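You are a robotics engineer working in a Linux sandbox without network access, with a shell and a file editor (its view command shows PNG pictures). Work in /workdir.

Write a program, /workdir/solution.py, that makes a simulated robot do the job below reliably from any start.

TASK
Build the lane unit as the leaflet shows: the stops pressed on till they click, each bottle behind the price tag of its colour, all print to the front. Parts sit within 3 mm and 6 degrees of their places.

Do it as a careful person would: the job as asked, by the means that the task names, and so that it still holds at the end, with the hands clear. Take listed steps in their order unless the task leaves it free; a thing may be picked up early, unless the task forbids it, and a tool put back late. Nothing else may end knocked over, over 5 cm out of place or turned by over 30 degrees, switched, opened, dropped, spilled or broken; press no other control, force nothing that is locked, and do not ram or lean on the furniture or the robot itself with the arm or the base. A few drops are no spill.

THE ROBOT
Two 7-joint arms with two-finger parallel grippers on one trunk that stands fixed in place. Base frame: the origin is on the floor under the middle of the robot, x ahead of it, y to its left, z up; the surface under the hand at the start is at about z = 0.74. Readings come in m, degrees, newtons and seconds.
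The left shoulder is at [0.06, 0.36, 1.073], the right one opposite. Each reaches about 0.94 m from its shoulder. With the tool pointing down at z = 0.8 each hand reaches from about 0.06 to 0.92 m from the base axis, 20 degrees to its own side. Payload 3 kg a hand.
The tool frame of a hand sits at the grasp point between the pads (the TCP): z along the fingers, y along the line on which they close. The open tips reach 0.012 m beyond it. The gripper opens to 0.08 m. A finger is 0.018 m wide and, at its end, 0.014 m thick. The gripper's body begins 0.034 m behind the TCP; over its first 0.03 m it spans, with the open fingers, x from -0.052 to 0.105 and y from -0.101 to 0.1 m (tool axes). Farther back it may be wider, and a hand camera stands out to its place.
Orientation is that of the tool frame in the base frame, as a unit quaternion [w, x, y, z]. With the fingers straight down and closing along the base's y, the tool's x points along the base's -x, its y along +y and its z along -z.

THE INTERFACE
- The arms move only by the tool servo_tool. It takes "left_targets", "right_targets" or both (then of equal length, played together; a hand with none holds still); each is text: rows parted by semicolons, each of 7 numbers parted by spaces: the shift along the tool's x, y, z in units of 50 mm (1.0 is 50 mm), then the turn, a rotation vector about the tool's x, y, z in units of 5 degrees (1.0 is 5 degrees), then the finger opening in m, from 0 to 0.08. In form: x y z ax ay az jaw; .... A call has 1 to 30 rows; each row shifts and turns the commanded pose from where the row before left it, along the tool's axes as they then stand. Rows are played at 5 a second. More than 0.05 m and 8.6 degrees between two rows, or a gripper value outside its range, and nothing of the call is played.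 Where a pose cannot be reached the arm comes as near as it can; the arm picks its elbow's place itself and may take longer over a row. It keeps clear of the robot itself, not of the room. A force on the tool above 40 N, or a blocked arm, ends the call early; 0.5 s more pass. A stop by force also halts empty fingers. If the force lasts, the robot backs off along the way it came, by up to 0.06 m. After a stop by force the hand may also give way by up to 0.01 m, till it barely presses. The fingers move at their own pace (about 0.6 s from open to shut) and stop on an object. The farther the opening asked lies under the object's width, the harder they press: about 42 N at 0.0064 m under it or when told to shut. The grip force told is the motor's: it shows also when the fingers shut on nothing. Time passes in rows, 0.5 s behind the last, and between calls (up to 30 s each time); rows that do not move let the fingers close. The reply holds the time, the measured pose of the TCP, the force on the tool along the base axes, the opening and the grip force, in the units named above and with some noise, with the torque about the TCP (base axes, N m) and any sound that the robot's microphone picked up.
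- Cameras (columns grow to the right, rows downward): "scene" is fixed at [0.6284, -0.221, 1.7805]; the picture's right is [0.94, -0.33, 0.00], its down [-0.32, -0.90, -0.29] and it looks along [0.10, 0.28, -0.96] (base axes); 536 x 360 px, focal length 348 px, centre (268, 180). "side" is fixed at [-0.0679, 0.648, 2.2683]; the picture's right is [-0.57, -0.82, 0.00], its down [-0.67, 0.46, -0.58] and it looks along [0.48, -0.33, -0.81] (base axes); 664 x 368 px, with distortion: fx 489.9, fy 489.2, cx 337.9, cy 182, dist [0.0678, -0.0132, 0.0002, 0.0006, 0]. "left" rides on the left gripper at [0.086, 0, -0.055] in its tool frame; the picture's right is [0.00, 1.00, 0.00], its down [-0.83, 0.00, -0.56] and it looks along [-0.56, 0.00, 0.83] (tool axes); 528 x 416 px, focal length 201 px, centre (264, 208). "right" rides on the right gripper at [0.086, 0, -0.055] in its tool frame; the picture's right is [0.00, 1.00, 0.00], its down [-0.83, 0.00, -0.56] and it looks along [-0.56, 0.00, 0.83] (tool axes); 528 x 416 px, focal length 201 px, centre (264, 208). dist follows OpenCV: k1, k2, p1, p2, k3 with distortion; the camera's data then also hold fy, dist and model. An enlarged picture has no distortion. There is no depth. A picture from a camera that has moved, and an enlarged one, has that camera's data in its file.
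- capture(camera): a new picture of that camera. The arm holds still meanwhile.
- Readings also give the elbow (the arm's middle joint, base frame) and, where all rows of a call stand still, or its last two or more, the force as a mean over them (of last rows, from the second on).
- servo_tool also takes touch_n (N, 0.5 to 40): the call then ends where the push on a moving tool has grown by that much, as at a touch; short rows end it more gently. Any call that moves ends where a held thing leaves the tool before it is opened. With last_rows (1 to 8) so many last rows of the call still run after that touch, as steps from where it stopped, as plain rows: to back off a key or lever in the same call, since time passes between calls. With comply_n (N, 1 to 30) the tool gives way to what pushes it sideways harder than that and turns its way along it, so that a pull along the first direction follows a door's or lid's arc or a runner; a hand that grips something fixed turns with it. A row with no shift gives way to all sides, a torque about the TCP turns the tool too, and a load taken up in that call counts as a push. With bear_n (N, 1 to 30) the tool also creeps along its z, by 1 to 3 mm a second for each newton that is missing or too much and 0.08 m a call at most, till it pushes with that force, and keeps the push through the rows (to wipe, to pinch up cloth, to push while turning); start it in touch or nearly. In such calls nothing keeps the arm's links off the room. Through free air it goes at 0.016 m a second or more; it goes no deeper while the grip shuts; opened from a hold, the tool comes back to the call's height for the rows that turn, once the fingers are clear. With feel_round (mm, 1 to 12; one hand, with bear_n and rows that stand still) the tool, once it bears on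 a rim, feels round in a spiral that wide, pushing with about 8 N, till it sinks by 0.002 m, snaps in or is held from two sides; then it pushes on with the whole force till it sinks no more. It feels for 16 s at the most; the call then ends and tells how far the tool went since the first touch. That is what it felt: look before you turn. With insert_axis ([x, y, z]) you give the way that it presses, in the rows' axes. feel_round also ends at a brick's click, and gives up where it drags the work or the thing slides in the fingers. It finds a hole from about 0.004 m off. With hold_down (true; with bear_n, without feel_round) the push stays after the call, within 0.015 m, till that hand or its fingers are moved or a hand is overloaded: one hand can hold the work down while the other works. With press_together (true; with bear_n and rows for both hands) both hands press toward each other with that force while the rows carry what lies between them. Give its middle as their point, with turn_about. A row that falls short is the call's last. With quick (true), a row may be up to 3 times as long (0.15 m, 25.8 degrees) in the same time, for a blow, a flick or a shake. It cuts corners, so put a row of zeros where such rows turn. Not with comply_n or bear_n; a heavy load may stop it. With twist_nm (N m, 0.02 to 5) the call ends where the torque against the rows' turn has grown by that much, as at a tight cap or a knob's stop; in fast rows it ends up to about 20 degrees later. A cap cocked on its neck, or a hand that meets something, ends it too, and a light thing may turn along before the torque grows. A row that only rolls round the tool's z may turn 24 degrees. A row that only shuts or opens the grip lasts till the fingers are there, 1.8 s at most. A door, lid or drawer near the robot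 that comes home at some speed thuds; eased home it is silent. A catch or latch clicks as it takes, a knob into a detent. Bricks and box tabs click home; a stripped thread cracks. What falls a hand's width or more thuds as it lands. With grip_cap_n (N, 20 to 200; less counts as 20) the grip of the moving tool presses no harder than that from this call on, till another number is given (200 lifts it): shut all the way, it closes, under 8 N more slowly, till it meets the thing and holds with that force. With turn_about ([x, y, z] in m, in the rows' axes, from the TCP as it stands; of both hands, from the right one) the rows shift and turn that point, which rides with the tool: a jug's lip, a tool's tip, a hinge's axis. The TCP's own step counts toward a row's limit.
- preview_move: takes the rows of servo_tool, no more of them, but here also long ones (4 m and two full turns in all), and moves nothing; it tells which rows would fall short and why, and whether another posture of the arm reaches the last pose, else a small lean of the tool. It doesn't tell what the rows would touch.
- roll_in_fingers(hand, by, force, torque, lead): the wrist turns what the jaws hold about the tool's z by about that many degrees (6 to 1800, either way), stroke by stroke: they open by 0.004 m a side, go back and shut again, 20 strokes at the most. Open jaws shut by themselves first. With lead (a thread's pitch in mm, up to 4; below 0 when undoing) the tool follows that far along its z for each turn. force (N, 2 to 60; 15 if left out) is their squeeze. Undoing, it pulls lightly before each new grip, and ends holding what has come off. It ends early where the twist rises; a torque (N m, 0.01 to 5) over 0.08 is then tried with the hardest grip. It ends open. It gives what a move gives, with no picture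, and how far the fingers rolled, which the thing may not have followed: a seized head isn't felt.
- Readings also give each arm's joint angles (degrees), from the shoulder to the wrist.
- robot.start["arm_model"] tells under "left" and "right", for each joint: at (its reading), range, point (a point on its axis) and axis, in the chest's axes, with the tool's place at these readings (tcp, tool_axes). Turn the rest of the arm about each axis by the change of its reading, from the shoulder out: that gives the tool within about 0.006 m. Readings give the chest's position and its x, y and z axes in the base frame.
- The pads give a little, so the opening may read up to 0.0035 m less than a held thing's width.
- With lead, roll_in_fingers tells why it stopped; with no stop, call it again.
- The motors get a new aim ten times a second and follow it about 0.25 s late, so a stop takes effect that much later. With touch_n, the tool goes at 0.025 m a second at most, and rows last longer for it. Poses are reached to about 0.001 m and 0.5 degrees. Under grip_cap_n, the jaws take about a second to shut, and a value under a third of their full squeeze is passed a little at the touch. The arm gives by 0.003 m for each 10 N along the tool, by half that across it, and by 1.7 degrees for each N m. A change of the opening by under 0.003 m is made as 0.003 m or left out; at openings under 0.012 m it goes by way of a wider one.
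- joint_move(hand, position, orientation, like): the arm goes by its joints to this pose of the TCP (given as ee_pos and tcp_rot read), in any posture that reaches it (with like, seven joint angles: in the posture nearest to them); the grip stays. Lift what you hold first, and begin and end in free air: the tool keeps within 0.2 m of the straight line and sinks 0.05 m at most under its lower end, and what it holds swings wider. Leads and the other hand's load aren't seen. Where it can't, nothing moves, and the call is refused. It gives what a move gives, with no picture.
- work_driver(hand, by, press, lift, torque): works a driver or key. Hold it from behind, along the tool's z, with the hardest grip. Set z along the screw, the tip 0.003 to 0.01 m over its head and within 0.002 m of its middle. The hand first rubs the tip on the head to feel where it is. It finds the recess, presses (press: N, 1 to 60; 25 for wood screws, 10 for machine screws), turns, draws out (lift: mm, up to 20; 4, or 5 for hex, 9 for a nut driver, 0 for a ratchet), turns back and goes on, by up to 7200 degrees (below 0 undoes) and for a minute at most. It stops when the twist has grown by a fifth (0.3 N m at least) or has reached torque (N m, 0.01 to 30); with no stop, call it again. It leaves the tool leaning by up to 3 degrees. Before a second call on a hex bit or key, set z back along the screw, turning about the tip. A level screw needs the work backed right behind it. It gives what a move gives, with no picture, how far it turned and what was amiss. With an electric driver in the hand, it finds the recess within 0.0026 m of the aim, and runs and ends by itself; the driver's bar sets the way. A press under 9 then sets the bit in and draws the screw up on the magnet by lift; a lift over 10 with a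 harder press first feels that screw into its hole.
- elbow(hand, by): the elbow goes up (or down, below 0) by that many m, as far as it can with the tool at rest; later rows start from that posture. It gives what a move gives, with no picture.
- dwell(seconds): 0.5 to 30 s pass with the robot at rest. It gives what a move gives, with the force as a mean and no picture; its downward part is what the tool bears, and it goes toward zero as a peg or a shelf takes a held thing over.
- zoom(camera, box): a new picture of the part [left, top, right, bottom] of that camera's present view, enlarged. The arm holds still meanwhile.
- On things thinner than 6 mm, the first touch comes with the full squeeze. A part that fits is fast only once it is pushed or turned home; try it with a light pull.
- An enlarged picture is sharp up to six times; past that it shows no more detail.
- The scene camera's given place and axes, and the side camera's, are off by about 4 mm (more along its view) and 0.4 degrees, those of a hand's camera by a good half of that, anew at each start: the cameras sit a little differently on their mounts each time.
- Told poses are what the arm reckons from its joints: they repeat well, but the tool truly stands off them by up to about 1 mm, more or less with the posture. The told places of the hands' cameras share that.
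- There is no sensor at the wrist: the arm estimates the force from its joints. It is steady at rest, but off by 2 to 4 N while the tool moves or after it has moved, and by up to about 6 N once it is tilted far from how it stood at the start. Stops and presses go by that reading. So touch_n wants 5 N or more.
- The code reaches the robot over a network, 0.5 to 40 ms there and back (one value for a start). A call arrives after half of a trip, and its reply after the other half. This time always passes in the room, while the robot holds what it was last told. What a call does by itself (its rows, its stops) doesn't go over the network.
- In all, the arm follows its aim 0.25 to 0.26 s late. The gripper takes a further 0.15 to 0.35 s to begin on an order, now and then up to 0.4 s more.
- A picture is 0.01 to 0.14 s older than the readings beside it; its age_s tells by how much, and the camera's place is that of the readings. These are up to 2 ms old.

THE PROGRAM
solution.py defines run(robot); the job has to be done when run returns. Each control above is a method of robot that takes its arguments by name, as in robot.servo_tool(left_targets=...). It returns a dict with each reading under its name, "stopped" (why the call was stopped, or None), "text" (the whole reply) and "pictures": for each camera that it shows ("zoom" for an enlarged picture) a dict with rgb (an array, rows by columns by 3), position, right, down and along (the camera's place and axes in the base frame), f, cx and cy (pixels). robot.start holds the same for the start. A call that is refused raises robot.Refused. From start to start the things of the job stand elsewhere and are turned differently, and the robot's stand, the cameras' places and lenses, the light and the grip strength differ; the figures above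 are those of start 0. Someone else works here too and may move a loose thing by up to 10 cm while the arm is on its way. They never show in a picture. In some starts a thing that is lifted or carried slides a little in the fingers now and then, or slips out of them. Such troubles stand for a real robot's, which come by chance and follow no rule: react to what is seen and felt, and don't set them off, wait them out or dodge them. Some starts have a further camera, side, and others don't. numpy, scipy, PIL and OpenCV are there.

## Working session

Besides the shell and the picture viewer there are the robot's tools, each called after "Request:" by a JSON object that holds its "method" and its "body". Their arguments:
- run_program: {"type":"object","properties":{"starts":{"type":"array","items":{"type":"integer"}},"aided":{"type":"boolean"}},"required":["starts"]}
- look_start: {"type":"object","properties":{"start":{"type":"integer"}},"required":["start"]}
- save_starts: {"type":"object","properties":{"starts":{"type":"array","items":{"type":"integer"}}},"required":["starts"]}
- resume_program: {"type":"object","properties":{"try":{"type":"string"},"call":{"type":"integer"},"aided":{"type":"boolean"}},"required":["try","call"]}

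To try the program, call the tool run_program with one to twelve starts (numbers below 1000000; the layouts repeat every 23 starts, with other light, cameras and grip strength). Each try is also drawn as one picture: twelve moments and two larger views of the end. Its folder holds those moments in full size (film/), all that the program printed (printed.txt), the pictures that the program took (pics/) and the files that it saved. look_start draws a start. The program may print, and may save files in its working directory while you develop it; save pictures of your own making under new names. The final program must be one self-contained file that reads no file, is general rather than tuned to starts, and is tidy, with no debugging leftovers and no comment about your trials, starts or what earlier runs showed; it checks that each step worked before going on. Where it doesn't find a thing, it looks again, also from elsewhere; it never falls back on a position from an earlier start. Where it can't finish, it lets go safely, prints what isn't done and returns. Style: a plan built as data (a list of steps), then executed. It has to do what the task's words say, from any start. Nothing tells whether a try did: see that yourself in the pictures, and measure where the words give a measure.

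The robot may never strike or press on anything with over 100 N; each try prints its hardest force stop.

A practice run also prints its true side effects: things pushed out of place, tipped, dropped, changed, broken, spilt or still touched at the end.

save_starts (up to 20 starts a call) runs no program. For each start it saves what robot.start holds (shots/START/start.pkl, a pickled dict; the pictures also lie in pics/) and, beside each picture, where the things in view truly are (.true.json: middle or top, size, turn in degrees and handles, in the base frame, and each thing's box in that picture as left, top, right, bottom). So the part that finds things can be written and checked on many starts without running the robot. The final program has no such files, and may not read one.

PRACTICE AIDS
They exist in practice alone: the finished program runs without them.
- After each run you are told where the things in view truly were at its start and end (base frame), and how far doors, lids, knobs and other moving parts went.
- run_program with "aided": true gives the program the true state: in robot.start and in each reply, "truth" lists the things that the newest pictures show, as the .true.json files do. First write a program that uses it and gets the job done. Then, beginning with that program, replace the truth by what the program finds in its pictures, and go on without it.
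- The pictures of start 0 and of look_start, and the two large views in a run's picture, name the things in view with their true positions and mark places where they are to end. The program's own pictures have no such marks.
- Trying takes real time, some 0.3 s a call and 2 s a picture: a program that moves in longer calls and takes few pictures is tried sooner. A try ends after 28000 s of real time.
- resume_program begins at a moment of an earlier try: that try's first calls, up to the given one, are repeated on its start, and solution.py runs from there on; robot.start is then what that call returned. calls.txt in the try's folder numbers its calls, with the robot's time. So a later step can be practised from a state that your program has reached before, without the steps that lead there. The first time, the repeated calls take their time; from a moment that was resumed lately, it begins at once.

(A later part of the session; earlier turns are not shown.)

```bash
cd /workdir && cat src/c_vision.py; cat dev/build.py dev/hooks.py dev/drops.py; cat dev/sum dev/lg
```

```text
# ---------------------------------------------------------------- pictures

def camera_pose(data):
    T = shift(1000 * np.asarray(data["position"]))
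    T[:3, :3] = Rotation.from_matrix(np.array([data[axis] for axis in ("right", "down", "along")]).T).as_matrix()
    return T


def tones(rgb):
    log = np.log(np.maximum(rgb, 0) + 4)
    return np.stack([log.mean(-1), log[..., 0] - log[..., 1], log[..., 2] - log[..., 1]], axis=-1)


class Picture:
    def __init__(self, data, pose, hands=(), table_tone=None):
        self.rgb = cv2.GaussianBlur(data["rgb"].astype(np.float32), (0, 0), 0.7)
        self.size = np.array(self.rgb.shape[1::-1])
        self.f, self.centre = data["f"], np.array([data["cx"], data["cy"]])
        self.pose, self.hands, self.table_tone = pose, list(hands), table_tone
        self.masks = {}

    @property
    def eye(self):
        return self.pose[:3, 3]

    def pixels(self, points):
        local = (points - self.eye) @ self.pose[:3, :3]
        return local[..., :2] / np.maximum(local[..., 2:], 1.0) * self.f + self.centre

    def grain(self, points):
        """The size of a pixel at these points."""
        return np.maximum((points - self.eye) @ self.pose[:3, 2], 1.0) / self.f

    def at_height(self, pixels, z):
        ray = np.insert((pixels - self.centre) / self.f, 2, 1.0, axis=-1) @ self.pose[:3, :3].T
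        return self.eye + ray * (z - self.eye[2]) / np.minimum(ray[..., 2:], -1e-3)

    def sample(self, image, points):
        uv = (self.pixels(points) - 0.5).astype(np.float32).reshape(len(points), -1, 2)
        values = cv2.remap(image, uv, None, cv2.INTER_LINEAR, borderMode=cv2.BORDER_REPLICATE)
        return values.reshape(points.shape[:-1] + image.shape[2:])

    def shows(self, points, others=()):
        """Which points lie in the picture with neither a hand nor one of the other things before them."""
        uv = self.pixels(points)
        seen = np.all((uv > 3) & (uv < self.size - 3), axis=1)
        blinds = [(shape, pose, 1.5) for shape, pose in self.hands] + [(t.shape, t.pose, 0.0) for t in others]
        for shape, pose, grow in blinds:
            back = inv(pose)
            eye, local = apply(back, self.eye), apply(back, points)
            ray = unit(local - eye)
            near = seen & (np.linalg.norm(np.cross(ray, shape.middle - eye), axis=1) < shape.extent + 2)
            if near.any():
                hidden = shape.hides(eye, local[near], grow)
                seen[near] = ~hidden[:, shape.gaps(eye[None])[0] > 10].any(axis=1)
        return seen

    def mask(self, colour):
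        """How well each pixel has this colour, from 0 to 1."""
        if colour not in self.masks:
            tone = tones(self.rgb) - self.table_tone
            low, high = np.array(COLOURS[colour]).T
            inside = np.minimum((tone - low) / (0.06 + 0.5 * np.abs(low)), (high - tone) / (0.06 + 0.3 * np.abs(high)))
            self.masks[colour] = np.clip(0.5 + inside.min(axis=-1), 0, 1).astype(np.float32)
        return self.masks[colour]

    def covered(self, shapes):
        """The pixels that these shapes cover."""
        mask = np.zeros(self.size[::-1], np.uint8)
        for shape, pose in shapes:
            for solid in shape.solids:
                corners = apply(pose, solid.corners)
                if np.min((corners - self.eye) @ self.pose[:3, 2]) > 10:
                    hull = cv2.convexHull(self.pixels(corners).astype(np.int32))
                    cv2.polylines(cv2.fillConvexPoly(mask, hull, 1), [hull], True, 1, 4)
        return mask > 0

    def blobs(self, thing, others):
        """Middles and areas of the patches of a thing's colour that no hand or other thing accounts for."""
        mask = ((self.mask(thing.colour) > 0.5) & ~self.covered(self.hands + bodies(others))).astype(np.uint8)
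        mask = cv2.morphologyEx(mask, cv2.MORPH_OPEN, np.ones((2, 2), np.uint8))
        _, _, stats, middles = cv2.connectedComponentsWithStats(cv2.dilate(mask, np.ones((3, 3), np.uint8)))
        return middles[1:], stats[1:, cv2.CC_STAT_AREA]

    def evidence(self, thing, others):
        """How much each pixel speaks for (up to 1) or against (down to -1) the thing being there."""
        gain = 2 * self.mask(thing.colour) - 1
        gain[self.covered(bodies(t for t in others if t.kind not in (BASE, LEAFLET))) & (gain < 0)] *= 0.4
        gain[self.covered(bodies(t for t in others if t.kind is LEAFLET)) & (gain > 0)] *= 0.6
        gain[self.covered(self.hands + bodies(t for t in others if t.colour == thing.colour))] = 0
        gain[[0, -1]], gain[:, [0, -1]] = 0, 0
        return gain


def outline(picture, thing, pose, others=(), outer=False):
    """A thing's visible contour: points, normals, directions and the length that each point stands for."""
    shape, eye = thing.shape, apply(inv(pose), picture.eye)
    index, points, normals = shape.contour(eye)
    keep = picture.shows(apply(pose, points), others) & (points[:, 2] > thing.sunk - 1)
    if outer:
        beyond = points + 1.5 * normals
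        keep &= shape.printed[index] | ~shape.hides(eye, 2 * beyond - eye).any(axis=1)
        if thing.kind is BOTTLE:
            keep &= shape.owner[index] == 0
    R = pose[:3, :3].T
    return apply(pose, points[keep]), normals[keep] @ R, shape.tangents[index[keep]] @ R, shape.span[index[keep]]


def likeness(pictures, thing, pose, others=(), shifts=np.zeros((1, 3)), margin=0.0):
    """For each shift of the pose, the length of contour with the thing's colour only inside, and not on both sides."""
    matched, length = np.zeros((2, len(shifts)))
    for picture in pictures:
        points, normals, _, spans = outline(picture, thing, pose, others, outer=True)
        if len(points):
            step = np.maximum(1.2 * picture.grain(points), max(margin, 1.0))[:, None] * normals
            inside, outside = (picture.sample(picture.mask(thing.colour), points + shifts[:, None] + side * step)
                               for side in (-1, 1))
            matched += (inside - outside) @ spans
            length += (1 - np.minimum(inside, outside)) @ spans
    return np.array([matched, length])


def search(pictures, thing, poses, shifts, others=(), margin=0.0):
    """Each pose at its best shift, with its evidence; the best first."""
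    trials = []
    for pose in poses:
        evidence = (1, -0.15) @ likeness(pictures, thing, pose, others, shifts, margin)
        trials.append((evidence.max(), shift(shifts[evidence.argmax()]) @ pose))
    return sorted(trials, key=lambda trial: -trial[0])


def tumble(pictures, gains, kind, places):
    """Poses in any attitude near these places, by how much evidence their silhouettes cover; the best first."""
    random, shape = np.random.default_rng(0), kind.shape
    points, normals = (values[kind.plain()][:200] for values in shape.skin)

    def rated(R, middles):
        middles[:, 2] = np.maximum(middles[:, 2], TABLE - (R[:, 2] @ (shape.corners - shape.middle).T).min(1))
        spots, outward = (points - shape.middle) @ R.mT + middles[:, None], normals @ R.mT
        facing = [np.einsum("nkd,nd->nk", outward, unit(picture.eye - middles)) for picture in pictures]
        return np.sum([p.sample(gain, spots) for p, gain in zip(pictures, gains)] * np.maximum(facing, 0), axis=(0, 2))

    R, middles = Rotation.random(2000, rng=random).as_matrix(), random.choice(places, 2000)
    scores = rated(R, middles)
    for count, rounds, size in ((2000, 3, 25), (600, 12, 15), (200, 30, 8), (60, 60, 3)):
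        R, middles, scores = (values[np.argsort(-scores)[:count]] for values in (R, middles, scores))
        for _ in range(rounds):
            steps = random.normal(0, size, (count, 6)) * random.random((count, 1))
            turned = Rotation.from_rotvec(steps[:, :3], degrees=True).as_matrix() @ R
            moved = middles + steps[:, 3:] * shape.extent / 80
            better = (new := rated(turned, moved)) > scores
            R[better], middles[better], scores[better] = turned[better], moved[better], new[better]
    return [shift(middles[k]) @ turn(Rotation.from_matrix(R[k]).as_rotvec(degrees=True)) @ shift(-shape.middle)
            for k in np.argsort(-scores)]


def grid(reach, step, a=X, b=Y):
    line = np.arange(-reach, reach + step / 2, step)
    return np.array([u * a + v * b for u, v in product(line, line)])


def edge_offsets(picture, points, normals, tangents, reach, strength, image):
    """How far along each normal the clearest edge lies, and how clear it is."""
    step = 0.5 * picture.grain(points)
    count = int(np.clip(reach / np.median(step), 3, 60))
    ticks = np.arange(-count - 2, count + 3)
    beside = np.array([-2, 0, 2])[:, None] * (step[:, None] * tangents)[:, None, None]
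    across = ticks[:, None, None] * (step[:, None] * normals)[:, None, None]
    profile = picture.sample(image, points[:, None, None] + across + beside).mean(axis=2)
    slope, trust = strength(profile[:, :-2], profile[:, 2:])
    before, here, after = slope[:, :-2], slope[:, 1:-1], slope[:, 2:]
    peaks = np.where((here >= before) & (here > after) & (here > 0), (slope * trust)[:, 1:-1], 0.0)
    pick = np.arange(len(points)), np.argmax(peaks * np.exp(-2 * (ticks[2:-2] / count) ** 2), axis=1)
    fine = 0.5 * (before - after)[pick] / np.minimum((before - 2 * here + after)[pick], -1e-6)
    return (ticks[2:-2][pick[1]] + np.clip(fine, -1, 1)) * step, peaks[pick]


def thing_edges(picture, thing, others, reach, rough):
    """Contour points, their normals, the offsets of the edges seen there, how clear those are, and lengths."""
    points, normals, tangents, spans = outline(picture, thing, thing.pose, others, outer=rough)
    if not len(points):
        return points, normals, spans, spans, spans

    def strength(inner, outer):
        fall = inner - outer
        if rough:
            return 6 * fall[..., 3], 1.0
        expected = ((tones(inner[..., :3]) - tones(outer[..., :3])) @ thing.kind.contrast > 0) | (fall[..., 3] > 0.1)
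        return np.linalg.norm(fall[..., :3], axis=-1) / 8, np.where(expected, 1.0, 0.2)

    image = np.dstack([picture.rgb, picture.mask(thing.colour)])
    offsets, clear = edge_offsets(picture, points, normals, tangents, reach, strength, image)
    return points, normals, offsets, np.clip(clear - 0.2, 0, 1), spans


def edge_support(pictures, thing, others):
    """How much of a thing's contour lies on edges in the pictures; and how much of it is in view."""
    matched, length = 0.0, 0.0
    for picture in pictures:
        points, _, offsets, clear, spans = thing_edges(picture, thing, others, 1.5, False)
        matched += np.sum(spans * clear * np.exp(-(offsets / (0.4 + 0.6 * picture.grain(points))) ** 2))
        length += spans.sum()
    return np.array([matched, length])


def support(pictures, thing, others):
    """The same by edges and by colour."""
    return (edge_support(pictures, thing, others) + likeness(pictures, thing, thing.pose, others)[:, 0]) / 2


class Freedom:
    """Lets the pose of a thing or picture move about a hinge frame, by about so many mm and degrees."""

    def __init__(self, item, hinge, sigma, riders=()):
        self.item, self.hinge, self.sigma, self.riders = item, hinge, np.array(sigma, float), riders
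        self.start, self.change = item.pose, np.zeros(6)

    def rates(self, points, normals):
        normals = normals @ self.hinge[:3, :3]
        return np.hstack([normals, np.radians(np.cross(apply(inv(self.hinge), points), normals))])

    def move(self, change):
        self.change = change
        self.item.pose = self.hinge @ shift(change[:3]) @ turn(change[3:]) @ inv(self.hinge) @ self.start
        for rider in self.riders:
            rider.pose = self.item.pose @ rider.seat


def adjust(freedoms, rates, offsets, weights, scale):
    """One robust least-squares step of all freedoms."""
    prior = np.concatenate([f.sigma for f in freedoms]) ** -2.0
    now = np.concatenate([f.change for f in freedoms])
    step = np.zeros(len(now))
    for widen in (3, 2, 1.5, 1, 1):
        weighted = rates.T * (weights / (1 + ((offsets - rates @ step) / (scale * widen)) ** 2) ** 2)
        step = np.linalg.solve(weighted @ rates + np.diag(prior), weighted @ offsets - prior * now)
    for freedom, change in zip(freedoms, (now + step).reshape(-1, 6)):
        freedom.move(change)


def fit(freedoms, pictures, scene, reaches=(2.0, 1.2, 0.8), rough=False):
    """Moves things and cameras till the things' contours lie on the edges in the pictures."""
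    things = [(f, thing) for f in freedoms if isinstance(f.item, Thing) for thing in (f.item, *f.riders)]
    for reach in reaches:
        rows = []
        for (own, thing), picture in product(things, pictures):
            others = [t for t in scene if t is not thing]
            points, normals, offsets, clear, spans = thing_edges(picture, thing, others, reach, rough)
            weights = clear * spans / 6 / (0.15 + 0.4 * picture.grain(points)) ** 2
            rates = [f.rates(points, normals) * (int(f is own) - int(f.item is picture)) for f in freedoms]
            rows.append(np.column_stack([*rates, offsets, weights, reach / 2 + 0.4 * picture.grain(points)]))
        rows = np.vstack(rows)
        adjust(freedoms, rows[:, :-3], *rows[:, -3:].T)


def calibrate(picture, opening):
    """Corrects a hand camera's pose in its tool frame by the fingers that it sees."""
    points, tangents, light = finger_lines(opening)
    signed = light.any(axis=1)
    freedom = Freedom(picture, picture.pose, (1.5, 1.5, 3.0, 0.25, 0.25, 0.25))

    def strength(inner, outer):
        rise = (outer - inner).mean(axis=-1)
        return np.where(signed[:, None], rise, np.abs(rise)), 1.0

    for reach in (6, 4, 3, 2, 1, 0.6, 0.5):
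        normals = unit(np.cross(tangents, points - picture.eye))
        normals *= np.where(np.sum(normals * light, axis=1) < 0, -1, 1)[:, None]
        offsets, clear = edge_offsets(picture, points, normals, tangents, reach, strength, picture.rgb)
        weights = np.clip(clear / 4 - 0.3, 0, 1) / max(0.12, reach / 6) ** 2
        adjust([freedom], -freedom.rates(points, normals), offsets, weights, reach / 2)
    return np.mean((np.abs(offsets) < 0.2) & (weights > 0))
import glob,sys
parts=[open(f).read() for f in sorted(glob.glob('/workdir/src/[a-z]_*.py'))]
src=''.join(parts)
open('/workdir/dev/prog.py','w').write(src)
if len(sys.argv)>1:
    extra=''.join(open(f).read() for f in sys.argv[1:] if f!='final')
    open('/workdir/solution.py','w').write(src+extra)
print(len(src.split('\n')),'lines')


# ================= dev hooks
import time as _time, traceback as _tb, pickle as _pk
_LOG=[None]; _T0=_time.time(); _N=[0]; _CELL=[None]
_NAMES={BASE:'base',STOP:'stop',DIVIDER:'divider',TAG:'tag',FENCE:'fence',BOARD:'board',BOTTLE:'bottle',LEAFLET:'leaflet'}
def log(*a):
    if _LOG[0] is None: _LOG[0]=open('log.txt','w')
    print(f'[{_N[0]}]',*a,file=_LOG[0],flush=True)
def _f(v,n=1): return '('+' '.join(f'{x:.{n}f}' for x in np.ravel(v))+')'
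def _p(T): return 'None' if T is None else _f(T[:3,3])+_f(rotvec(T))
class _Robot:
    def __init__(s,r): s._r=r; s.start=r.start; s.Refused=r.Refused; s.truth={}
    def __getattr__(s,n):
        def f(**k):
            _N[0]+=1
            r=getattr(s._r,n)(**k)
            if 'truth' in r: s.truth=r['truth']
            if n=='servo_tool':
                h='left' if 'left_targets' in k else 'right'
                ex=[l for l in r['text'].split('\n') if l and not l.split(':')[0].endswith(('ee_pos','tcp_rot','force','torque','opening','angles','elbow','position','axes','time',"tool's z of"))]
                opt={a:b for a,b in k.items() if not a.endswith('targets') and a!='insert_axis'}
                log('   ',h[0],f"t={r['time']}",k[h+'_targets'].count(';')+1,opt or '',_f(np.array(r[h+'_ee_pos'])*1000),'F',_f(r[h+'_ft_force']),'op',round(r[h+'_opening']*1000,1),'j',_f(r[h+'_joint angles'][:3],0),' | '.join(x.split('; the commanded')[0].replace('the force on the tool changed by as much as was asked','TOUCH') for x in ex))
            if n=='joint_move': log('joint_move',k['hand'],_f(r[k['hand']+'_joint angles'],0),r['stopped'])
            if n=='preview_move' and 'fall short' in r['text']: log('preview',r['text'][:170])
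            return r
        return f
def _draw(p,things):
    im=np.clip(255*(p.rgb/255)**0.75,0,255).astype(np.uint8); im=cv2.resize(im,None,fx=1.5,fy=1.5,interpolation=cv2.INTER_CUBIC)
    for t in things:
        P,n,T,sp=outline(p,t,t.pose,[o for o in things if o is not t])
        for q,d,l in zip(P,T,sp):
            u=p.pixels(np.array([q-d*l*.2,q+d*l*.2]))*1.5-.5
            cv2.line(im,tuple((u[0]*16).astype(int)),tuple((u[1]*16).astype(int)),(255,0,255),1,cv2.LINE_AA,4)
    return im[::-1,::-1]
def _save(tag,pics):
    ims=[_draw(p,_CELL[0].scene.known()) for p in pics]
    cv2.imwrite(f'o{_N[0]:03d}_{tag}.jpg',np.ascontiguousarray(np.hstack(ims)[...,::-1]),[1,88])
def _wrap(cls,name,after=None,before=None):
    o=getattr(cls,name)
    def f(self,*a,**k):
        c=before(self,*a,**k) if before else None
        r=o(self,*a,**k)
        if after: after(self,r,c,*a,**k)
        return r
    setattr(cls,name,f)
def _nm(t): return _NAMES[t.kind]+'/'+t.colour
def _scene(S):
    al=[S.base,S.leaflet]+S.parts
    return dict(things=[(t.pose,t.seat,t.sunk,t.faced,t.was) for t in al],top=S.top,racks={al.index(t):r.pose for t,r in S.racks.items()})
def _snap(S,pics):
    return _scene(S)|dict(pics=[dict(n=p.n,pose=p.pose,tool=p.tool,tone=p.table_tone,hands=p.hs) for p in pics])
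def _dump(tag,S,pics,thing=None):
    d=_snap(S,pics); d['thing']=None if thing is None else ([S.base,S.leaflet]+S.parts).index(thing)
    _pk.dump(d,open(f's{_N[0]:03d}_{tag}.pkl','wb'))
def _lk(s,r,c,*a): r.n=_N[0]; r.hs=[(round(x.opening),x.pose) for x in (s,s.other)]
_wrap(Arm,'look',_lk)
_wrap(Arm,'calibrate',lambda s,r,c:log('calib',s.name,r,_p(inv(MOUNT)@s.mount)))
_wrap(Cell,'__init__',lambda s,r,c,*a:_CELL.__setitem__(0,s))
def _sup(S,t,pics):
    if t.pose is None: return 'LOST'
    m,l=support(pics,t,S.known(t)); a,b=edge_support(pics,t,S.known(t)); return f'sup {m/max(l,1):.2f} e {a/max(b,1):.2f} len {l/t.shape.extent:.1f}'
def _tru(t):
    tr=_CELL[0].arms[0].robot.truth
    c=[x for x in (tr.get('things',[]) if isinstance(tr,dict) else tr) if _NAMES[t.kind] in x['name']]
    if not c or t.pose is None: return ''
    x=min(c,key=lambda x:np.linalg.norm(np.array(x['centre'])*1000-t.middle))
    return f"TRUTH d{_f(t.middle-np.array(x['centre'])*1000)} yaw {x.get('yaw')} tilt {x.get('tilt')}"
def _fi(s,r,c,t,p,h=()):
    log('find',_nm(t),_sup(s,t,p),_p(t.pose),'' if t.faced else 'UNFACED','' if t.pose is None or t.resting else 'ODD',f'{_time.time()-c:.0f}s',_tru(t) if t.was is not None else '')
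    if t.was is not None and p: _save('find',p)
_wrap(Scene,"find",_fi,lambda s,t,p,h=():(_dump('find',s,p,t),_time.time())[1])
_wrap(Scene,'find_leaflet',lambda s,r,c,p:log('leaflet',_p(s.leaflet.pose)))
_wrap(Cell,'look_for',lambda s,r,c,t,p=():_save('survey',p) if len(t)>3 and p else None)
_wrap(Scene,'check',lambda s,r,c,t,p:(log('check',_nm(t),_sup(s,t,p),'moved',_p(None if t.pose is None else inv(c)@t.pose),_tru(t)),_save('check',p)),lambda s,t,p:(_dump('check',s,p,t),t.pose)[1])
_wrap(Scene,'register',lambda s,r,c,p:log('register',bool(r),_sup(s,s.base,p),_p(s.base.pose),[_f(f.change,2) for f in (r or [])[1:]][1:],_tru(s.base)),lambda s,p:_dump('reg',s,p,next((a.load for a in _CELL[0].arms if a.load),None)))
_wrap(Scene,'in_hand',lambda s,r,c,t,p,f=():(log('in_hand',_nm(t),_sup(s,t,p),'slid',_p(inv(p[0].tool)@t.pose@inv(c)@p[0].tool),'on base',_p(inv(s.base.pose)@t.pose),'' if t.faced else 'UNFACED'),_save('hand',p)),lambda s,t,p,f=():(f or _dump('hand',s,p,t),t.pose)[1])
_wrap(Scene,'sits',lambda s,r,c,t,p:(log('sits',_nm(t),r,c,'->',_sup(s,t,p) if not r else '',_p(None if t.pose is None else inv(s.base.pose)@t.pose),_tru(t)),r or _save('sits',p)),lambda s,t,p:(_dump('sits'+str(s.parts.index(t)),s,p,t),s.known(),_sup(s,t,p))[2])
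def _ds(m):
    if m is None: return 'NONE'
    g=m.grasp.pose; q=lambda S:'-' if S is None else f"lean{np.degrees(np.arccos(min(1,-S.tool(g)[2,2]))):.0f} r{m.arm.stretch(S.tool(g)):.0f} q{_f(m.arm.wrist_angles(S.tool(g)),0)}"+(f' askew{S.askew}' if S.askew else '')
    return f"{m.arm.name} {m.price:.0f} {_f(g[:3,3],0)} w{m.grasp.width} {q(m.start)} -> {q(m.end)} "+('final' if m.final else f'PASS {_f(m.passed.pose[:3,3],0)} w{m.passed.width}' if m.passed else 'via' if m.grasp.width else 'DRAG '+_f((m.end.pose-m.start.pose)[:2,3],0))
_wrap(Planner,'route',lambda s,r,c,t,g:log('ROUTE',_nm(t),_ds(r),f'{_time.time()-c:.0f}s'),lambda *a:_time.time())
_wrap(Arm,'swing',lambda s,r,c,g:log('SWING',s.name,c,_f(s.joints,0)),lambda s,g:_f(s.joints,0)+_p(s.pose))
def _fl(s,r,c,*a,**k):
    S=_CELL[0].scene
    if s.load and S.base.pose is not None: log('  felt',r,'part on base',_p(inv(S.base.pose)@s.load.pose),'from',c)
_wrap(Arm,'feel',_fl,lambda s,*a,**k:_p(inv(_CELL[0].scene.base.pose)@s.load.pose) if s.load and _CELL[0].scene.base.pose is not None else None)
_PLAN=[None]
def _state():
    c=_CELL[0]; S=c.scene; al=[S.base,S.leaflet]+S.parts; st=c.arms[0].robot.start
    st={k:st[k] for k in ('arm_model','chest position')}|dict(pictures={a.name:{k:(v if k!='rgb' else np.shape(v)) for k,v in st['pictures'][a.name].items()} for a in c.arms})
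    return _scene(S)|dict(start=st,n=_N[0],
      arms=[dict(mount=a.mount,told_mount=a.told_mount,table_tone=a.table_tone,jaw=a.jaw,grip=a.grip,width=a.width,load=a.load and al.index(a.load)) for a in c.arms])
def _restore(c,plan,d):
    S=c.scene; al=[S.base,S.leaflet]+S.parts; S.top=np.array([d['top'].min(0),d['top'].max(0)],float)
    S.racks={al[k]:Thing(al[k].kind.holder,'table',T) for k,T in d['racks'].items()}
    for t,v in zip(al,d['things']):
        t.pose,t.seat,t.sunk,t.faced,t.was=v
        if t.seat is not None: t.seat=next(s.seat for s in plan if np.allclose(s.seat,t.seat))
    for a,v in zip(c.arms,d['arms']):
        a.__dict__.update(v); a.load=a.load and al[a.load]
    _N[0]=d['n']
_mp=make_plan
def make_plan():
    _PLAN[0]=_mp(); return _PLAN[0]
_do=Cell.install
def _install(cell,thing,seat):
    _pk.dump(_state(),open(f'state{_N[0]:03d}.pkl','wb'))
    log('=====',next(s.name for s in _PLAN[0] if s.seat is seat),f'{_time.time()-_T0:.0f}s')
    try: return _do(cell,thing,seat)
    except Trouble as e:
        log('TROUBLE',e); raise
Cell.install=_install
_STATE=None
_sv=Cell.survey
def _survey(s):
    if _STATE is None: return _sv(s)
    _restore(s,_PLAN[0],_STATE)
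Cell.survey=_survey
_run=run
def run(robot):
    r=_Robot(robot)
    if _STATE:
        r.start=dict(r.start)|_STATE['start']
        for v in r.start['pictures'].values(): v['rgb']=np.zeros(v['rgb'],np.uint8)
    try: _run(r)
    except Exception:
        log(_tb.format_exc()); print(_tb.format_exc()[-700:])
    log('END',f'{_time.time()-_T0:.0f}s')

# ---- practice only: let parts go at random moments of the carry
_RNG=[None]; _DROPPED=set(); _ARMED=[None]; _RATE={None:0.6}
def _tk(s,r,c,thing,move):
    if _RNG[0] is None: _RNG[0]=np.random.default_rng(int(abs(thing.pose[0,3])*1000))
    _ARMED[0]=None
    if thing not in _DROPPED and _RNG[0].random()<_RATE.get(thing.kind,_RATE[None]):
        _DROPPED.add(thing); _ARMED[0]=_RNG[0].choice([0,_RNG[0].random(),_RNG[0].random(),_RNG[0].random(),1])
_wrap(Cell,'take',_tk)
_fo=Arm.follow
def _follow(s,path,step=40.0):
    if s.load and _ARMED[0] is not None:
        rows=s.rows([s.pose,*path],step)[:26]; k=int(_ARMED[0]*len(rows)); _ARMED[0]=None
        rows=np.vstack([np.zeros((2,6)),rows,np.zeros((3,6))]); key=s.name+'_targets'
        a=s.targets(rows[:k+1])[key]; s.jaw=s.width+6; b=s.targets(rows[k+1:k+4])[key]
        t=s.load; s.load=None; s.call(s.robot.servo_tool,**{key:a+';'+b}); t.pose=s.pose@s.grip
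        log('DROPPED',_nm(t),_p(t.pose)); t.lose(); raise Trouble('dropped on purpose')
    return _fo(s,path,step)
Arm.follow=_follow
_SKIP=Counter(); _un=undone
def undone(cell,plan): return [s for s in _un(cell,plan) if _SKIP[id(s.seat)]<5 or any(a.load and a.load.kind is s.kind for a in cell.arms) and _SKIP[id(s.seat)]<7]
_in2=Cell.install
def _install2(cell,thing,seat):
    try: return _in2(cell,thing,seat)
    except Trouble:
        _SKIP[id(seat)]+=1
        if _SKIP[id(seat)]==5:
            log('TROUBLE GIVEN UP',_nm(thing),_p(thing.pose)); thing.was=None
            with suppress(Trouble): cell.back_off(True)
        raise
Cell.install=_install2
#!/bin/bash
# sum PREFIX: troubles and endings of the runs
for d in /workdir/runs/$1*; do
  echo "## $(basename $d) $(tail -1 $d/log.txt) $(grep -o 't=[0-9]*' $d/log.txt | tail -1) :: $(tail -1 $d/printed.txt | cut -c1-150)"
  awk '/=====/{s=$3" "$4" "$5} /TROUBLE|Traceback|Error/{print "   ",s,"|",$0} /feel_round/{n++} END{if(n)print "    feel_round x" n}' $d/log.txt | cut -c1-150
done
#!/bin/bash
# lg RUN [from to]: log without plain moves, or the full log between two calls
d=$(ls -d /workdir/runs/$1* | head -1)
if [ -z "$2" ]; then grep -v '^\[[0-9]*\]     [lr] t=' $d/log.txt | cut -c1-${W:-190}
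else awk -v a=$2 -v b=$3 '{n=substr($1,2)+0} n>=a && n<=b' $d/log.txt | sed 's/stopped in row \([0-9]*\) ([a-z]* hand): the force on the tool changed.*as fa[^|]*/TOUCH\1/' | cut -c1-${W:-260}; fi
```

```bash
cd /workdir && dev/sum 025 | cut -c1-140 | head -70; cat /tmp/ed.py; cat /tmp/t33.py /tmp/t34.py; cat dev/state.py
```

```text
## 025_start100 [988] END 1839s t=1420 :: The lane unit is built.
    back board 1213s | [608] TROUBLE dropped on purpose
    back board 1233s | [730] TROUBLE the part cannot be brought to its place
    back board 1441s | [910] TROUBLE the part cannot be brought to its place
    feel_round x4
## 025_start101 [804] END 1550s t=1062 :: The lane unit is built.
    left divider 446s | [134] TROUBLE the part slipped out of the fingers
    middle left divider | [164] TROUBLE the part slipped out of the fingers
    left divider 664s | [283] TROUBLE the part does not sit in its place
    back board 1162s | [594] TROUBLE dropped on purpose
    back board 1183s | [666] TROUBLE the part does not sit in its place
    back board 1310s | [729] TROUBLE the part does not sit in its place
    feel_round x1
## 025_start92 [1930] END 3128s t=3000 :: The lane unit is built.
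    green tag 661s | [258] TROUBLE the part slipped out of the fingers
    green tag 677s | [321] TROUBLE the part slipped out of the fingers
    green tag 847s | [409] TROUBLE the part slipped out of the fingers
    green tag 914s | [550] TROUBLE the part cannot be brought to its place
    green tag 1176s | [672] TROUBLE the part cannot be brought to its place
    green tag 1176s | [672] TROUBLE GIVEN UP tag/green (614.4 143.7 743.5)(-83.8 -58.6 -83.8)
    back board 1617s | [867] TROUBLE dropped on purpose
    back board 1633s | [1107] TROUBLE the part cannot be brought to its place
    back board 1971s | [1396] TROUBLE the part cannot be brought to its place
    back board 2374s | [1695] TROUBLE the part cannot be brought to its place
    back board 2802s | [1922] TROUBLE the part cannot be brought to its place
    back board 2802s | [1922] TROUBLE GIVEN UP board/teal None
    feel_round x3
## 025_start93 [1692] END 3018s t=2695 :: The lane unit is built.
    left stop 377s | [103] TROUBLE the part slipped out of the fingers
    orange tag 670s | [290] TROUBLE the part slipped out of the fingers
    yellow tag 881s | [430] TROUBLE the part slipped out of the fingers
    back board 1214s | [632] TROUBLE dropped on purpose
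    back board 1229s | [701] TROUBLE the part is nowhere to be seen
    back board 1384s | [740] TROUBLE the part is nowhere to be seen
    back board 1485s | [779] TROUBLE the part is nowhere to be seen
    back board 1568s | [818] TROUBLE the part is nowhere to be seen
    back board 1568s | [818] TROUBLE GIVEN UP board/teal None
    left divider 1664s | [1007] TROUBLE the fingers do not get hold of the part
    left divider 1904s | [1023] TROUBLE the fingers do not get hold of the part
    left divider 1929s | [1039] TROUBLE the fingers do not get hold of the part
    left divider 1952s | [1052] TROUBLE the fingers do not get hold of the part
    left divider 1976s | [1242] TROUBLE the part cannot be brought to its place
    left divider 1976s | [1242] TROUBLE GIVEN UP divider/white (676.5 -2.3 832.2)(117.5 131.7 31.3)
    front fence 2216s | [1242] TROUBLE no grasp suits the part
    front fence 2219s | [1272] TROUBLE no grasp suits the part
    front fence 2263s | [1302] TROUBLE no grasp suits the part
    front fence 2310s | [1332] TROUBLE no grasp suits the part
    front fence 2361s | [1362] TROUBLE no grasp suits the part
    front fence 2361s | [1362] TROUBLE GIVEN UP fence/pale blue None
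    green bottle 2409s | [1504] TROUBLE the part does not go into its place
    green bottle 2647s | [1532] TROUBLE the part does not go into its place
    green bottle 2743s | [1594] TROUBLE the part does not go into its place
    green bottle 2824s | [1624] TROUBLE the part does not go into its place
    green bottle 2886s | [1675] TROUBLE the part does not go into its place
    green bottle 2886s | [1675] TROUBLE GIVEN UP bottle/green (744.0 55.7 827.4)(-0.1 0.1 0.1)
    feel_round x1
## 025_start94 [797] END 1526s t=1106 :: The lane unit is built.
    back board 990s | [496] TROUBLE dropped on purpose
    back board 1006s | [647] TROUBLE the part cannot be brought to its place
## 025_start95 [1177] END 2094s t=1686 :: The lane unit is built.
    orange bottle 880s | [449] TROUBLE the part does not sit in its place
    back board 1131s | [579] TROUBLE dropped on purpose
    back board 1155s | [841] TROUBLE the part cannot be brought to its place
    back board 1586s | [1048] TROUBLE no grasp suits the part
    back board 1911s | [1048] TROUBLE no grasp suits the part
    back board 1911s | [1048] TROUBLE no grasp suits the part
    back board 1911s | [1048] TROUBLE GIVEN UP board/teal (831.5 104.6 966.8)(175.4 -0.3 -0.2)
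    feel_round x4
## 025_start96 [709] END 1418s t=1032 :: The lane unit is built.
    green bottle 884s | [447] TROUBLE the part slipped out of the fingers
def sub(f,a,b,n=1):
    f='/workdir/src/'+f+'.py'
    s=open(f).read(); assert s.count(a)==n,(f,a,s.count(a)); open(f,'w').write(s.replace(a,b))
def cut(f,start,end,new):
    f='/workdir/src/'+f+'.py'
    s=open(f).read(); i=s.index(start); j=s.index(end,i) if end else len(s); open(f,'w').write(s[:i]+new+s[j:])
import sys; sys.path.insert(0,'/workdir/dev')
from state import *
S,P,arms=state('/workdir/runs/025_start92/state551.pkl')
t=next(p for p in S.parts if p.kind is TAG and p.colour=='green'); goal=Stand(S.base.pose@shift(-67,56,14),(8,5))
src=P.source(t)
gives=list(islice(P.moves(t,[None],**src),400)); print(len(gives))
for g in gives[:60]: print('give',desc(g))
for a in arms:
    ms=list(islice(P.moves(t,[goal],arms=[a]),400)); print(a.name,len(ms),[desc(m) for m in ms[:3]])
    ms=list(islice(P.moves(t,[goal],arms=[a],grasps=grasps_of(TAG)[::3]),400)); print(a.name,len(ms))
    for g in gives: 
        if g.arm is not a:
            n=[m for m in ms if hands_part(TAG,g.grasp,m.grasp,7)]
            if n: print('   ',desc(g),len(n),desc(n[0]),P.meeting(t,g,n[0])[0])
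print('-----')
upright=[Stand(pose) for pose in next(P.clear_places(t),())]; print(len(upright),p_(upright[0].pose))
for a in arms:
    ms=list(islice(P.moves(t,upright,arms=[a],grasps=grasps_of(TAG)[::3]),4000)); print(a.name,len(ms),len({m.grasp for m in ms[:80]}),len({m.grasp for m in ms}))
    seen=set()
    for k,m in enumerate(ms):
        if m.grasp in seen: continue
        seen.add(m.grasp)
        for g in gives:
            if g.arm is not a and hands_part(TAG,g.grasp,m.grasp,7): print(k,desc(g),'|',desc(m),P.meeting(t,g,m)[0])
import sys; sys.path.insert(0,'/workdir/dev')
from state import *
S,P,arms=state('/workdir/runs/025_start95/state1048.pkl')
t=S.parts[0]; goal=Stand(S.base.pose@shift(67.5,0,14),(20,12))
src=P.source(t); g=src['grasps'][0]; print(p_(g.pose),g.pose.round(2))
gives=list(islice(P.moves(t,[None],**src),400)); print(len(gives))
last=next(P.moves(t,[goal])); print(desc(last))
mv=P.moves(t,[None],arms=[arms[1]],grasps=grasps_of(BOARD)[::3])
tk=[m for m in mv if hands_part(BOARD,m.grasp,last.grasp,12)]; print(len(tk))
print([(k,tuple(m.grasp.pose[:3,3].round().astype(int).tolist())) for k,m in enumerate(tk) if hands_part(BOARD,g,m.grasp,7)])
print(clearance(hand_shape(18),g.pose,[(BOARD.shape,np.eye(4))],3))
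import sys; sys.path.insert(0,'/workdir/dev')
from plan_test import *
Arm.can_follow=lambda s,p:True
def state(path):
    d=pickle.load(open(path,'rb')); S0,arms=scene_of(0)
    S=Scene(); al=[S.base,S.leaflet]+S.parts; S.top=np.array([d['top'].min(0),d['top'].max(0)],float)
    S.racks={al[k]:Thing(al[k].kind.holder,'table',T) for k,T in d['racks'].items()}
    for t,v in zip(al,d['things']): t.pose,t.seat,t.sunk,t.faced,t.was=v
    for a,v in zip(arms,d['arms']):
        a.__dict__.update(v); a.load=a.load and al[a.load]; a.pose=a.aside
        if a.load: a.pose=a.load.pose@inv(a.grip)
    return S,Planner(S,arms),arms
```

```bash
cd /workdir && for s in 94 100; do echo "### $s"; W=170 dev/lg 025_start$s | grep -E 'DRAG|find board|DROPPED|TROUBLE' | head -24; done
```

```text
### 94
[14] find board/teal sup 0.61 e 0.76 len 10.7 (865.9 329.6 746.0)(-0.0 -0.0 -0.2)   16s 
[496] DROPPED board/teal (870.4 295.8 804.8)(-0.7 -3.3 0.0)
[496] TROUBLE dropped on purpose
[505] find board/teal sup 0.77 e 0.90 len 16.5 (981.2 358.4 740.3)(-0.1 -73.1 -0.0) UNFACED ODD 6s TRUTH d(0.5 -0.5 -0.9) yaw -90.0 tilt 73
[508] find board/teal sup 0.87 e 0.99 len 5.7 (980.7 358.2 740.7)(-0.1 -73.0 -0.0) UNFACED ODD 3s TRUTH d(-0.0 -0.8 -0.4) yaw -90.0 tilt 73
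[508] ROUTE board/teal left 39 (17 -4 138) w0 lean25 r638 q(0 29 1) -> lean25 r662 q(-11 34 -22) DRAG (0 195) 3s
[513] ROUTE board/teal left 39 (-17 -8 11) w0 lean25 r637 q(1 29 1) -> lean25 r660 q(-11 34 -22) DRAG (0 195) 1s
[528] find board/teal sup 0.79 e 0.90 len 12.1 (981.2 356.0 741.0)(-0.6 -73.2 -0.4) UNFACED ODD 6s TRUTH d(0.4 -1.1 -1.3) yaw -91.0 tilt 73
[531] find board/teal sup 0.88 e 0.99 len 5.7 (981.2 356.4 741.1)(-0.6 -73.2 -0.4) UNFACED ODD 6s TRUTH d(0.4 -0.7 -1.2) yaw -91.0 tilt 73
[531] ROUTE board/teal left 39 (17 -4 138) w0 lean25 r639 q(0 29 1) -> lean25 r662 q(-11 34 -22) DRAG (0 195) 2s
[534] ROUTE board/teal left 39 (-17 -8 11) w0 lean25 r638 q(1 29 1) -> lean25 r660 q(-11 34 -22) DRAG (0 195) 1s
[549] find board/teal sup 0.78 e 0.89 len 12.0 (982.8 353.4 741.6)(-1.6 -73.7 -1.3) UNFACED ODD 9s TRUTH d(-0.1 -1.1 -0.4) yaw -92.0 tilt 74
[552] find board/teal sup 0.88 e 0.99 len 5.7 (982.9 353.9 742.5)(-1.7 -73.8 -1.2) UNFACED ODD 3s TRUTH d(-0.0 -0.5 0.4) yaw -92.0 tilt 74
[552] ROUTE board/teal left 40 (17 -4 138) w0 lean25 r640 q(0 29 1) -> lean25 r664 q(-11 35 -22) DRAG (0 195) 1s
[555] ROUTE board/teal left 40 (-17 -8 11) w0 lean25 r639 q(1 29 1) -> lean25 r662 q(-11 34 -22) DRAG (0 195) 1s
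[570] find board/teal sup 0.81 e 0.92 len 11.9 (984.9 353.7 741.3)(-1.7 -74.0 -1.2) UNFACED ODD 5s TRUTH d(0.8 -0.7 -1.1) yaw -92.0 tilt 74
[573] find board/teal sup 0.89 e 0.99 len 5.7 (984.7 354.7 741.6)(-1.7 -74.0 -1.3) UNFACED ODD 7s TRUTH d(0.7 0.3 -0.7) yaw -92.0 tilt 74
[573] ROUTE board/teal left 41 (17 -3 138) w0 lean25 r644 q(13 31 26) -> lean25 r664 q(1 33 2) DRAG (0 195) 5s
[576] ROUTE board/teal left 41 (-17 -8 11) w0 lean25 r641 q(1 29 1) -> lean25 r664 q(-11 35 -22) DRAG (0 195) 3s
[604] find board/teal sup 0.81 e 0.84 len 16.6 (993.7 519.4 743.0)(-5.7 -89.3 -2.2) UNFACED ODD 7s TRUTH d(1.0 0.0 -1.4) yaw -95.0 tilt 90
[610] find board/teal sup 0.90 e 0.93 len 10.8 (992.5 519.1 743.9)(-5.5 -89.9 -2.3) UNFACED ODD 6s TRUTH d(-0.2 -0.5 -1.1) yaw -95.0 tilt 90
[610] ROUTE board/teal left 36 (17 -54 111) w0 lean25 r678 q(6 34 11) -> lean25 r606 q(8 21 13) DRAG (-75 0) 1s
[630] find board/teal sup 0.87 e 0.94 len 14.7 (920.5 518.8 744.3)(-6.0 -89.9 -2.8) UNFACED ODD 5s TRUTH d(-0.2 0.1 -0.9) yaw -96.0 tilt 90
[639] find board/teal sup 0.83 e 0.88 len 16.7 (920.7 518.8 744.2)(-6.1 -90.1 -2.8) UNFACED ODD 5s TRUTH d(0.1 0.2 -1.2) yaw -96.0 tilt 90
### 100
[14] find board/teal sup 0.63 e 0.82 len 11.9 (867.7 280.4 746.0)(0.0 -0.0 0.2)   17s 
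[608] DROPPED board/teal (864.9 207.7 807.5)(-1.6 -2.7 0.3)
[608] TROUBLE dropped on purpose
[617] find board/teal sup 0.74 e 0.95 len 15.2 (979.0 301.2 742.4)(2.1 -73.4 1.7) UNFACED ODD 17s TRUTH d(0.2 -0.1 -0.2) yaw -88.0 tilt 73
[623] find board/teal sup 0.69 e 0.72 len 11.4 (979.9 300.6 743.0)(2.0 -73.5 1.8) UNFACED ODD 4s TRUTH d(1.1 -0.7 0.2) yaw -88.0 tilt 73
[623] ROUTE board/teal left 35 (17 1 137) w0 lean25 r641 q(4 29 8) -> lean25 r652 q(-9 32 -18) DRAG (0 210) 2s
[628] ROUTE board/teal left 35 (-17 3 15) w0 lean25 r642 q(4 30 8) -> lean25 r654 q(-9 32 -18) DRAG (0 210) 2s
[643] find board/teal sup 0.72 e 0.87 len 11.8 (836.7 294.9 785.9)(-143.3 -1.4 -106.4) UNFACED ODD 8s TRUTH d(1.5 -0.8 0.2) yaw -89.0 tilt 73
[649] find board/teal sup 0.76 e 0.85 len 11.4 (836.2 295.1 785.9)(-143.5 -1.5 -106.7) UNFACED ODD 5s TRUTH d(1.0 -0.9 0.3) yaw -89.0 tilt 73
[649] ROUTE board/teal left 33 (17 3 7) w0 lean25 r636 q(5 29 9) -> lean25 r644 q(-8 31 -16) DRAG (0 195) 2s
[652] ROUTE board/teal left 33 (-17 -8 11) w0 lean25 r640 q(5 29 9) -> lean25 r646 q(-8 31 -15) DRAG (0 195) 1s
[667] find board/teal sup 0.68 e 0.80 len 12.1 (837.0 294.8 785.8)(-143.6 -0.9 -106.6) UNFACED ODD 7s TRUTH d(0.7 -0.6 0.1) yaw -89.0 tilt 73
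[673] find board/teal sup 0.74 e 0.81 len 11.4 (836.9 295.1 785.5)(-143.9 -1.1 -107.0) UNFACED ODD 6s TRUTH d(0.8 -0.7 -0.0) yaw -89.0 tilt 73
[673] ROUTE board/teal left 33 (17 3 7) w0 lean25 r636 q(5 29 9) -> lean25 r644 q(-8 31 -16) DRAG (0 195) 2s
[676] ROUTE board/teal left 33 (-17 -8 11) w0 lean25 r640 q(5 29 9) -> lean25 r647 q(-8 31 -15) DRAG (0 195) 3s
[691] find board/teal sup 0.69 e 0.83 len 12.2 (838.8 295.1 785.0)(-144.2 -0.2 -107.1) UNFACED ODD 6s TRUTH d(1.6 -0.4 0.4) yaw -90.0 tilt 73
[697] find board/teal sup 0.77 e 0.85 len 11.4 (838.2 295.8 785.5)(-144.4 -0.3 -107.3) UNFACED ODD 4s TRUTH d(1.0 0.1 0.8) yaw -90.0 tilt 73
[697] ROUTE board/teal left 34 (17 3 7) w0 lean25 r638 q(5 29 9) -> lean25 r646 q(-8 31 -16) DRAG (0 195) 1s
[700] ROUTE board/teal left 34 (-17 -8 11) w0 lean25 r642 q(5 30 9) -> lean25 r648 q(-8 31 -15) DRAG (0 195) 2s
[715] find board/teal sup 0.71 e 0.82 len 12.3 (839.7 295.1 784.8)(-143.5 -0.9 -107.0) UNFACED ODD 5s TRUTH d(1.6 -0.4 0.4) yaw -89.0 tilt 73
[721] find board/teal sup 0.70 e 0.77 len 11.4 (838.9 295.3 785.1)(-143.6 -1.0 -107.4) UNFACED ODD 8s TRUTH d(0.9 -0.6 0.9) yaw -89.0 tilt 73
[721] ROUTE board/teal left 34 (17 3 7) w0 lean25 r638 q(5 29 9) -> lean25 r646 q(-8 31 -16) DRAG (0 195) 2s
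[724] ROUTE board/teal left 35 (-17 -8 11) w0 lean25 r642 q(5 30 9) -> lean25 r649 q(-8 31 -15) DRAG (0 195) 1s
[730] TROUBLE the part cannot be brought to its place
```

```bash
cd /workdir && W=230 dev/lg 025_start94 513 522; echo; W=230 dev/lg 025_start94 576 596; echo;  W=230 dev/lg 025_start100 652 660
```

```text
[513] check board/teal sup 0.68 e 0.99 len 5.7 moved (-0.1 0.3 150.0)(-0.0 -180.0 -0.1) TRUTH d(-0.0 -0.4 -0.6) yaw -90.0 tilt 73
[513] ROUTE board/teal left 39 (-17 -8 11) w0 lean25 r637 q(1 29 1) -> lean25 r660 q(-11 34 -22) DRAG (0 195) 1s
[515]     l t=691.5 3  (851.7 351.0 870.2) F (2.5 1.9 1.0) op 13.0 j (3 48 -2) 
[516] check board/teal sup 0.68 e 0.98 len 5.7 moved (-0.1 -0.2 0.2)(0.0 -0.0 0.0) TRUTH d(0.2 -0.6 -0.5) yaw -90.0 tilt 73
[517]     l t=693.0 4  (853.0 350.0 812.9) F (0.3 1.7 0.7) op 0.0 j (2 54 -2) 
[518]     l t=694.8 6 {'touch_n': 6} (852.5 350.9 788.5) F (0.7 1.5 4.1) op 0.0 j (2 57 -1) 
[519]     l t=696.3 5  (851.6 350.5 857.5) F (0.9 1.3 -0.3) op 0.0 j (2 49 -2) 
[521]     l t=700.1 16  (793.8 546.3 950.0) F (0.1 1.2 -0.8) op 0.0 j (-25 43 12) 

[576] check board/teal sup 0.69 e 0.99 len 5.7 moved (-0.3 -0.4 150.0)(0.1 180.0 0.1) TRUTH d(0.6 -0.0 -1.0) yaw -92.0 tilt 74
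[576] ROUTE board/teal left 41 (-17 -8 11) w0 lean25 r641 q(1 29 1) -> lean25 r664 q(-11 35 -22) DRAG (0 195) 3s
[578]     l t=779.1 4  (855.7 351.5 869.4) F (1.5 1.3 -1.6) op 12.0 j (-4 49 6) 
[579] check board/teal sup 0.71 e 0.99 len 5.7 moved (-0.4 0.1 0.0)(0.1 0.1 -0.0) TRUTH d(0.7 -0.0 -0.7) yaw -92.0 tilt 74
[580]     l t=780.6 4  (855.1 351.3 812.4) F (1.8 0.8 0.8) op 0.0 j (-5 55 6) 
[581]     l t=782.6 6 {'touch_n': 6} (856.2 350.5 791.0) F (-2.9 1.1 8.1) op 0.0 j (-4 58 6) stopped in row 6 (left hand): TOUCH
[582]     l t=784.2 5 {'bear_n': 6} (856.0 366.0 788.6) F (0.2 0.3 4.6) op 0.0 j (-6 58 6) 
[583]     l t=785.7 5 {'bear_n': 6} (855.5 380.0 787.1) F (0.8 -2.1 4.0) op 0.0 j (-7 58 7) 
[584]     l t=787.2 5 {'bear_n': 6} (855.5 395.8 786.9) F (-2.9 -0.1 7.2) op 0.0 j (-9 59 7) 
[585]     l t=788.7 5 {'bear_n': 6} (855.8 410.1 787.0) F (-1.3 -1.5 5.4) op 0.0 j (-11 59 8) 
[586]     l t=790.2 5 {'bear_n': 6} (855.8 424.1 787.2) F (-0.4 0.1 6.3) op 0.0 j (-12 59 9) 
[587]     l t=791.7 5 {'bear_n': 6} (855.1 442.3 785.4) F (-0.2 2.0 5.1) op 0.0 j (-14 60 9) 
[588]     l t=793.3 5 {'bear_n': 6} (855.9 456.2 785.1) F (0.2 2.4 6.1) op 0.0 j (-15 60 10) 
[589]     l t=794.8 5 {'bear_n': 6} (855.4 471.3 783.3) F (2.0 3.0 3.2) op 0.0 j (-17 61 11) 
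[590]     l t=796.3 5 {'bear_n': 6} (855.9 485.8 781.0) F (0.4 2.2 1.7) op 0.0 j (-18 62 11) 
[591]     l t=797.8 5 {'bear_n': 6} (855.9 500.5 779.3) F (0.3 -0.2 4.1) op 0.0 j (-20 62 12) 
[592]     l t=799.3 5 {'bear_n': 6} (855.8 515.7 774.5) F (1.4 1.1 1.6) op 0.0 j (-21 64 12) 
[593]     l t=800.8 5 {'bear_n': 6} (855.6 531.4 768.2) F (1.0 0.3 -0.2) op 0.0 j (-22 65 13) 
[594]     l t=802.4 5 {'bear_n': 6} (855.8 546.1 761.8) F (2.0 -0.7 2.8) op 0.0 j (-23 67 13) 
[595]     l t=803.9 5  (855.6 545.9 828.9) F (1.1 2.4 0.1) op 0.0 j (-24 58 14) 

[652] check board/teal sup 0.66 e 0.98 len 5.7 moved (-0.5 -0.1 0.1)(-0.0 -0.0 180.0) TRUTH d(1.0 -0.8 -0.2) yaw -89.0 tilt 73
[652] ROUTE board/teal left 33 (-17 -8 11) w0 lean25 r640 q(5 29 9) -> lean25 r646 q(-8 31 -15) DRAG (0 195) 1s
[654]     l t=895.3 3  (851.0 287.6 869.2) F (-0.3 1.3 1.4) op 12.0 j (9 48 -4) 
[655] check board/teal sup 0.67 e 0.98 len 5.7 moved (0.0 0.2 -0.2)(-0.0 -0.0 0.0) TRUTH d(0.8 -0.6 -0.2) yaw -89.0 tilt 73
[656]     l t=896.9 4  (851.9 288.3 814.5) F (-1.4 -0.5 3.0) op 0.0 j (8 55 -4) 
[657]     l t=898.7 6 {'touch_n': 6} (851.1 287.4 788.2) F (-3.7 -2.2 4.1) op 0.0 j (8 58 -4) 
[658]     l t=900.2 5  (851.7 287.3 857.6) F (-2.6 -0.2 0.6) op 0.0 j (8 50 -4) 
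[660]     l t=904.1 16  (793.7 482.8 951.2) F (-0.3 -2.2 1.4) op 0.0 j (-20 40 12) 
```

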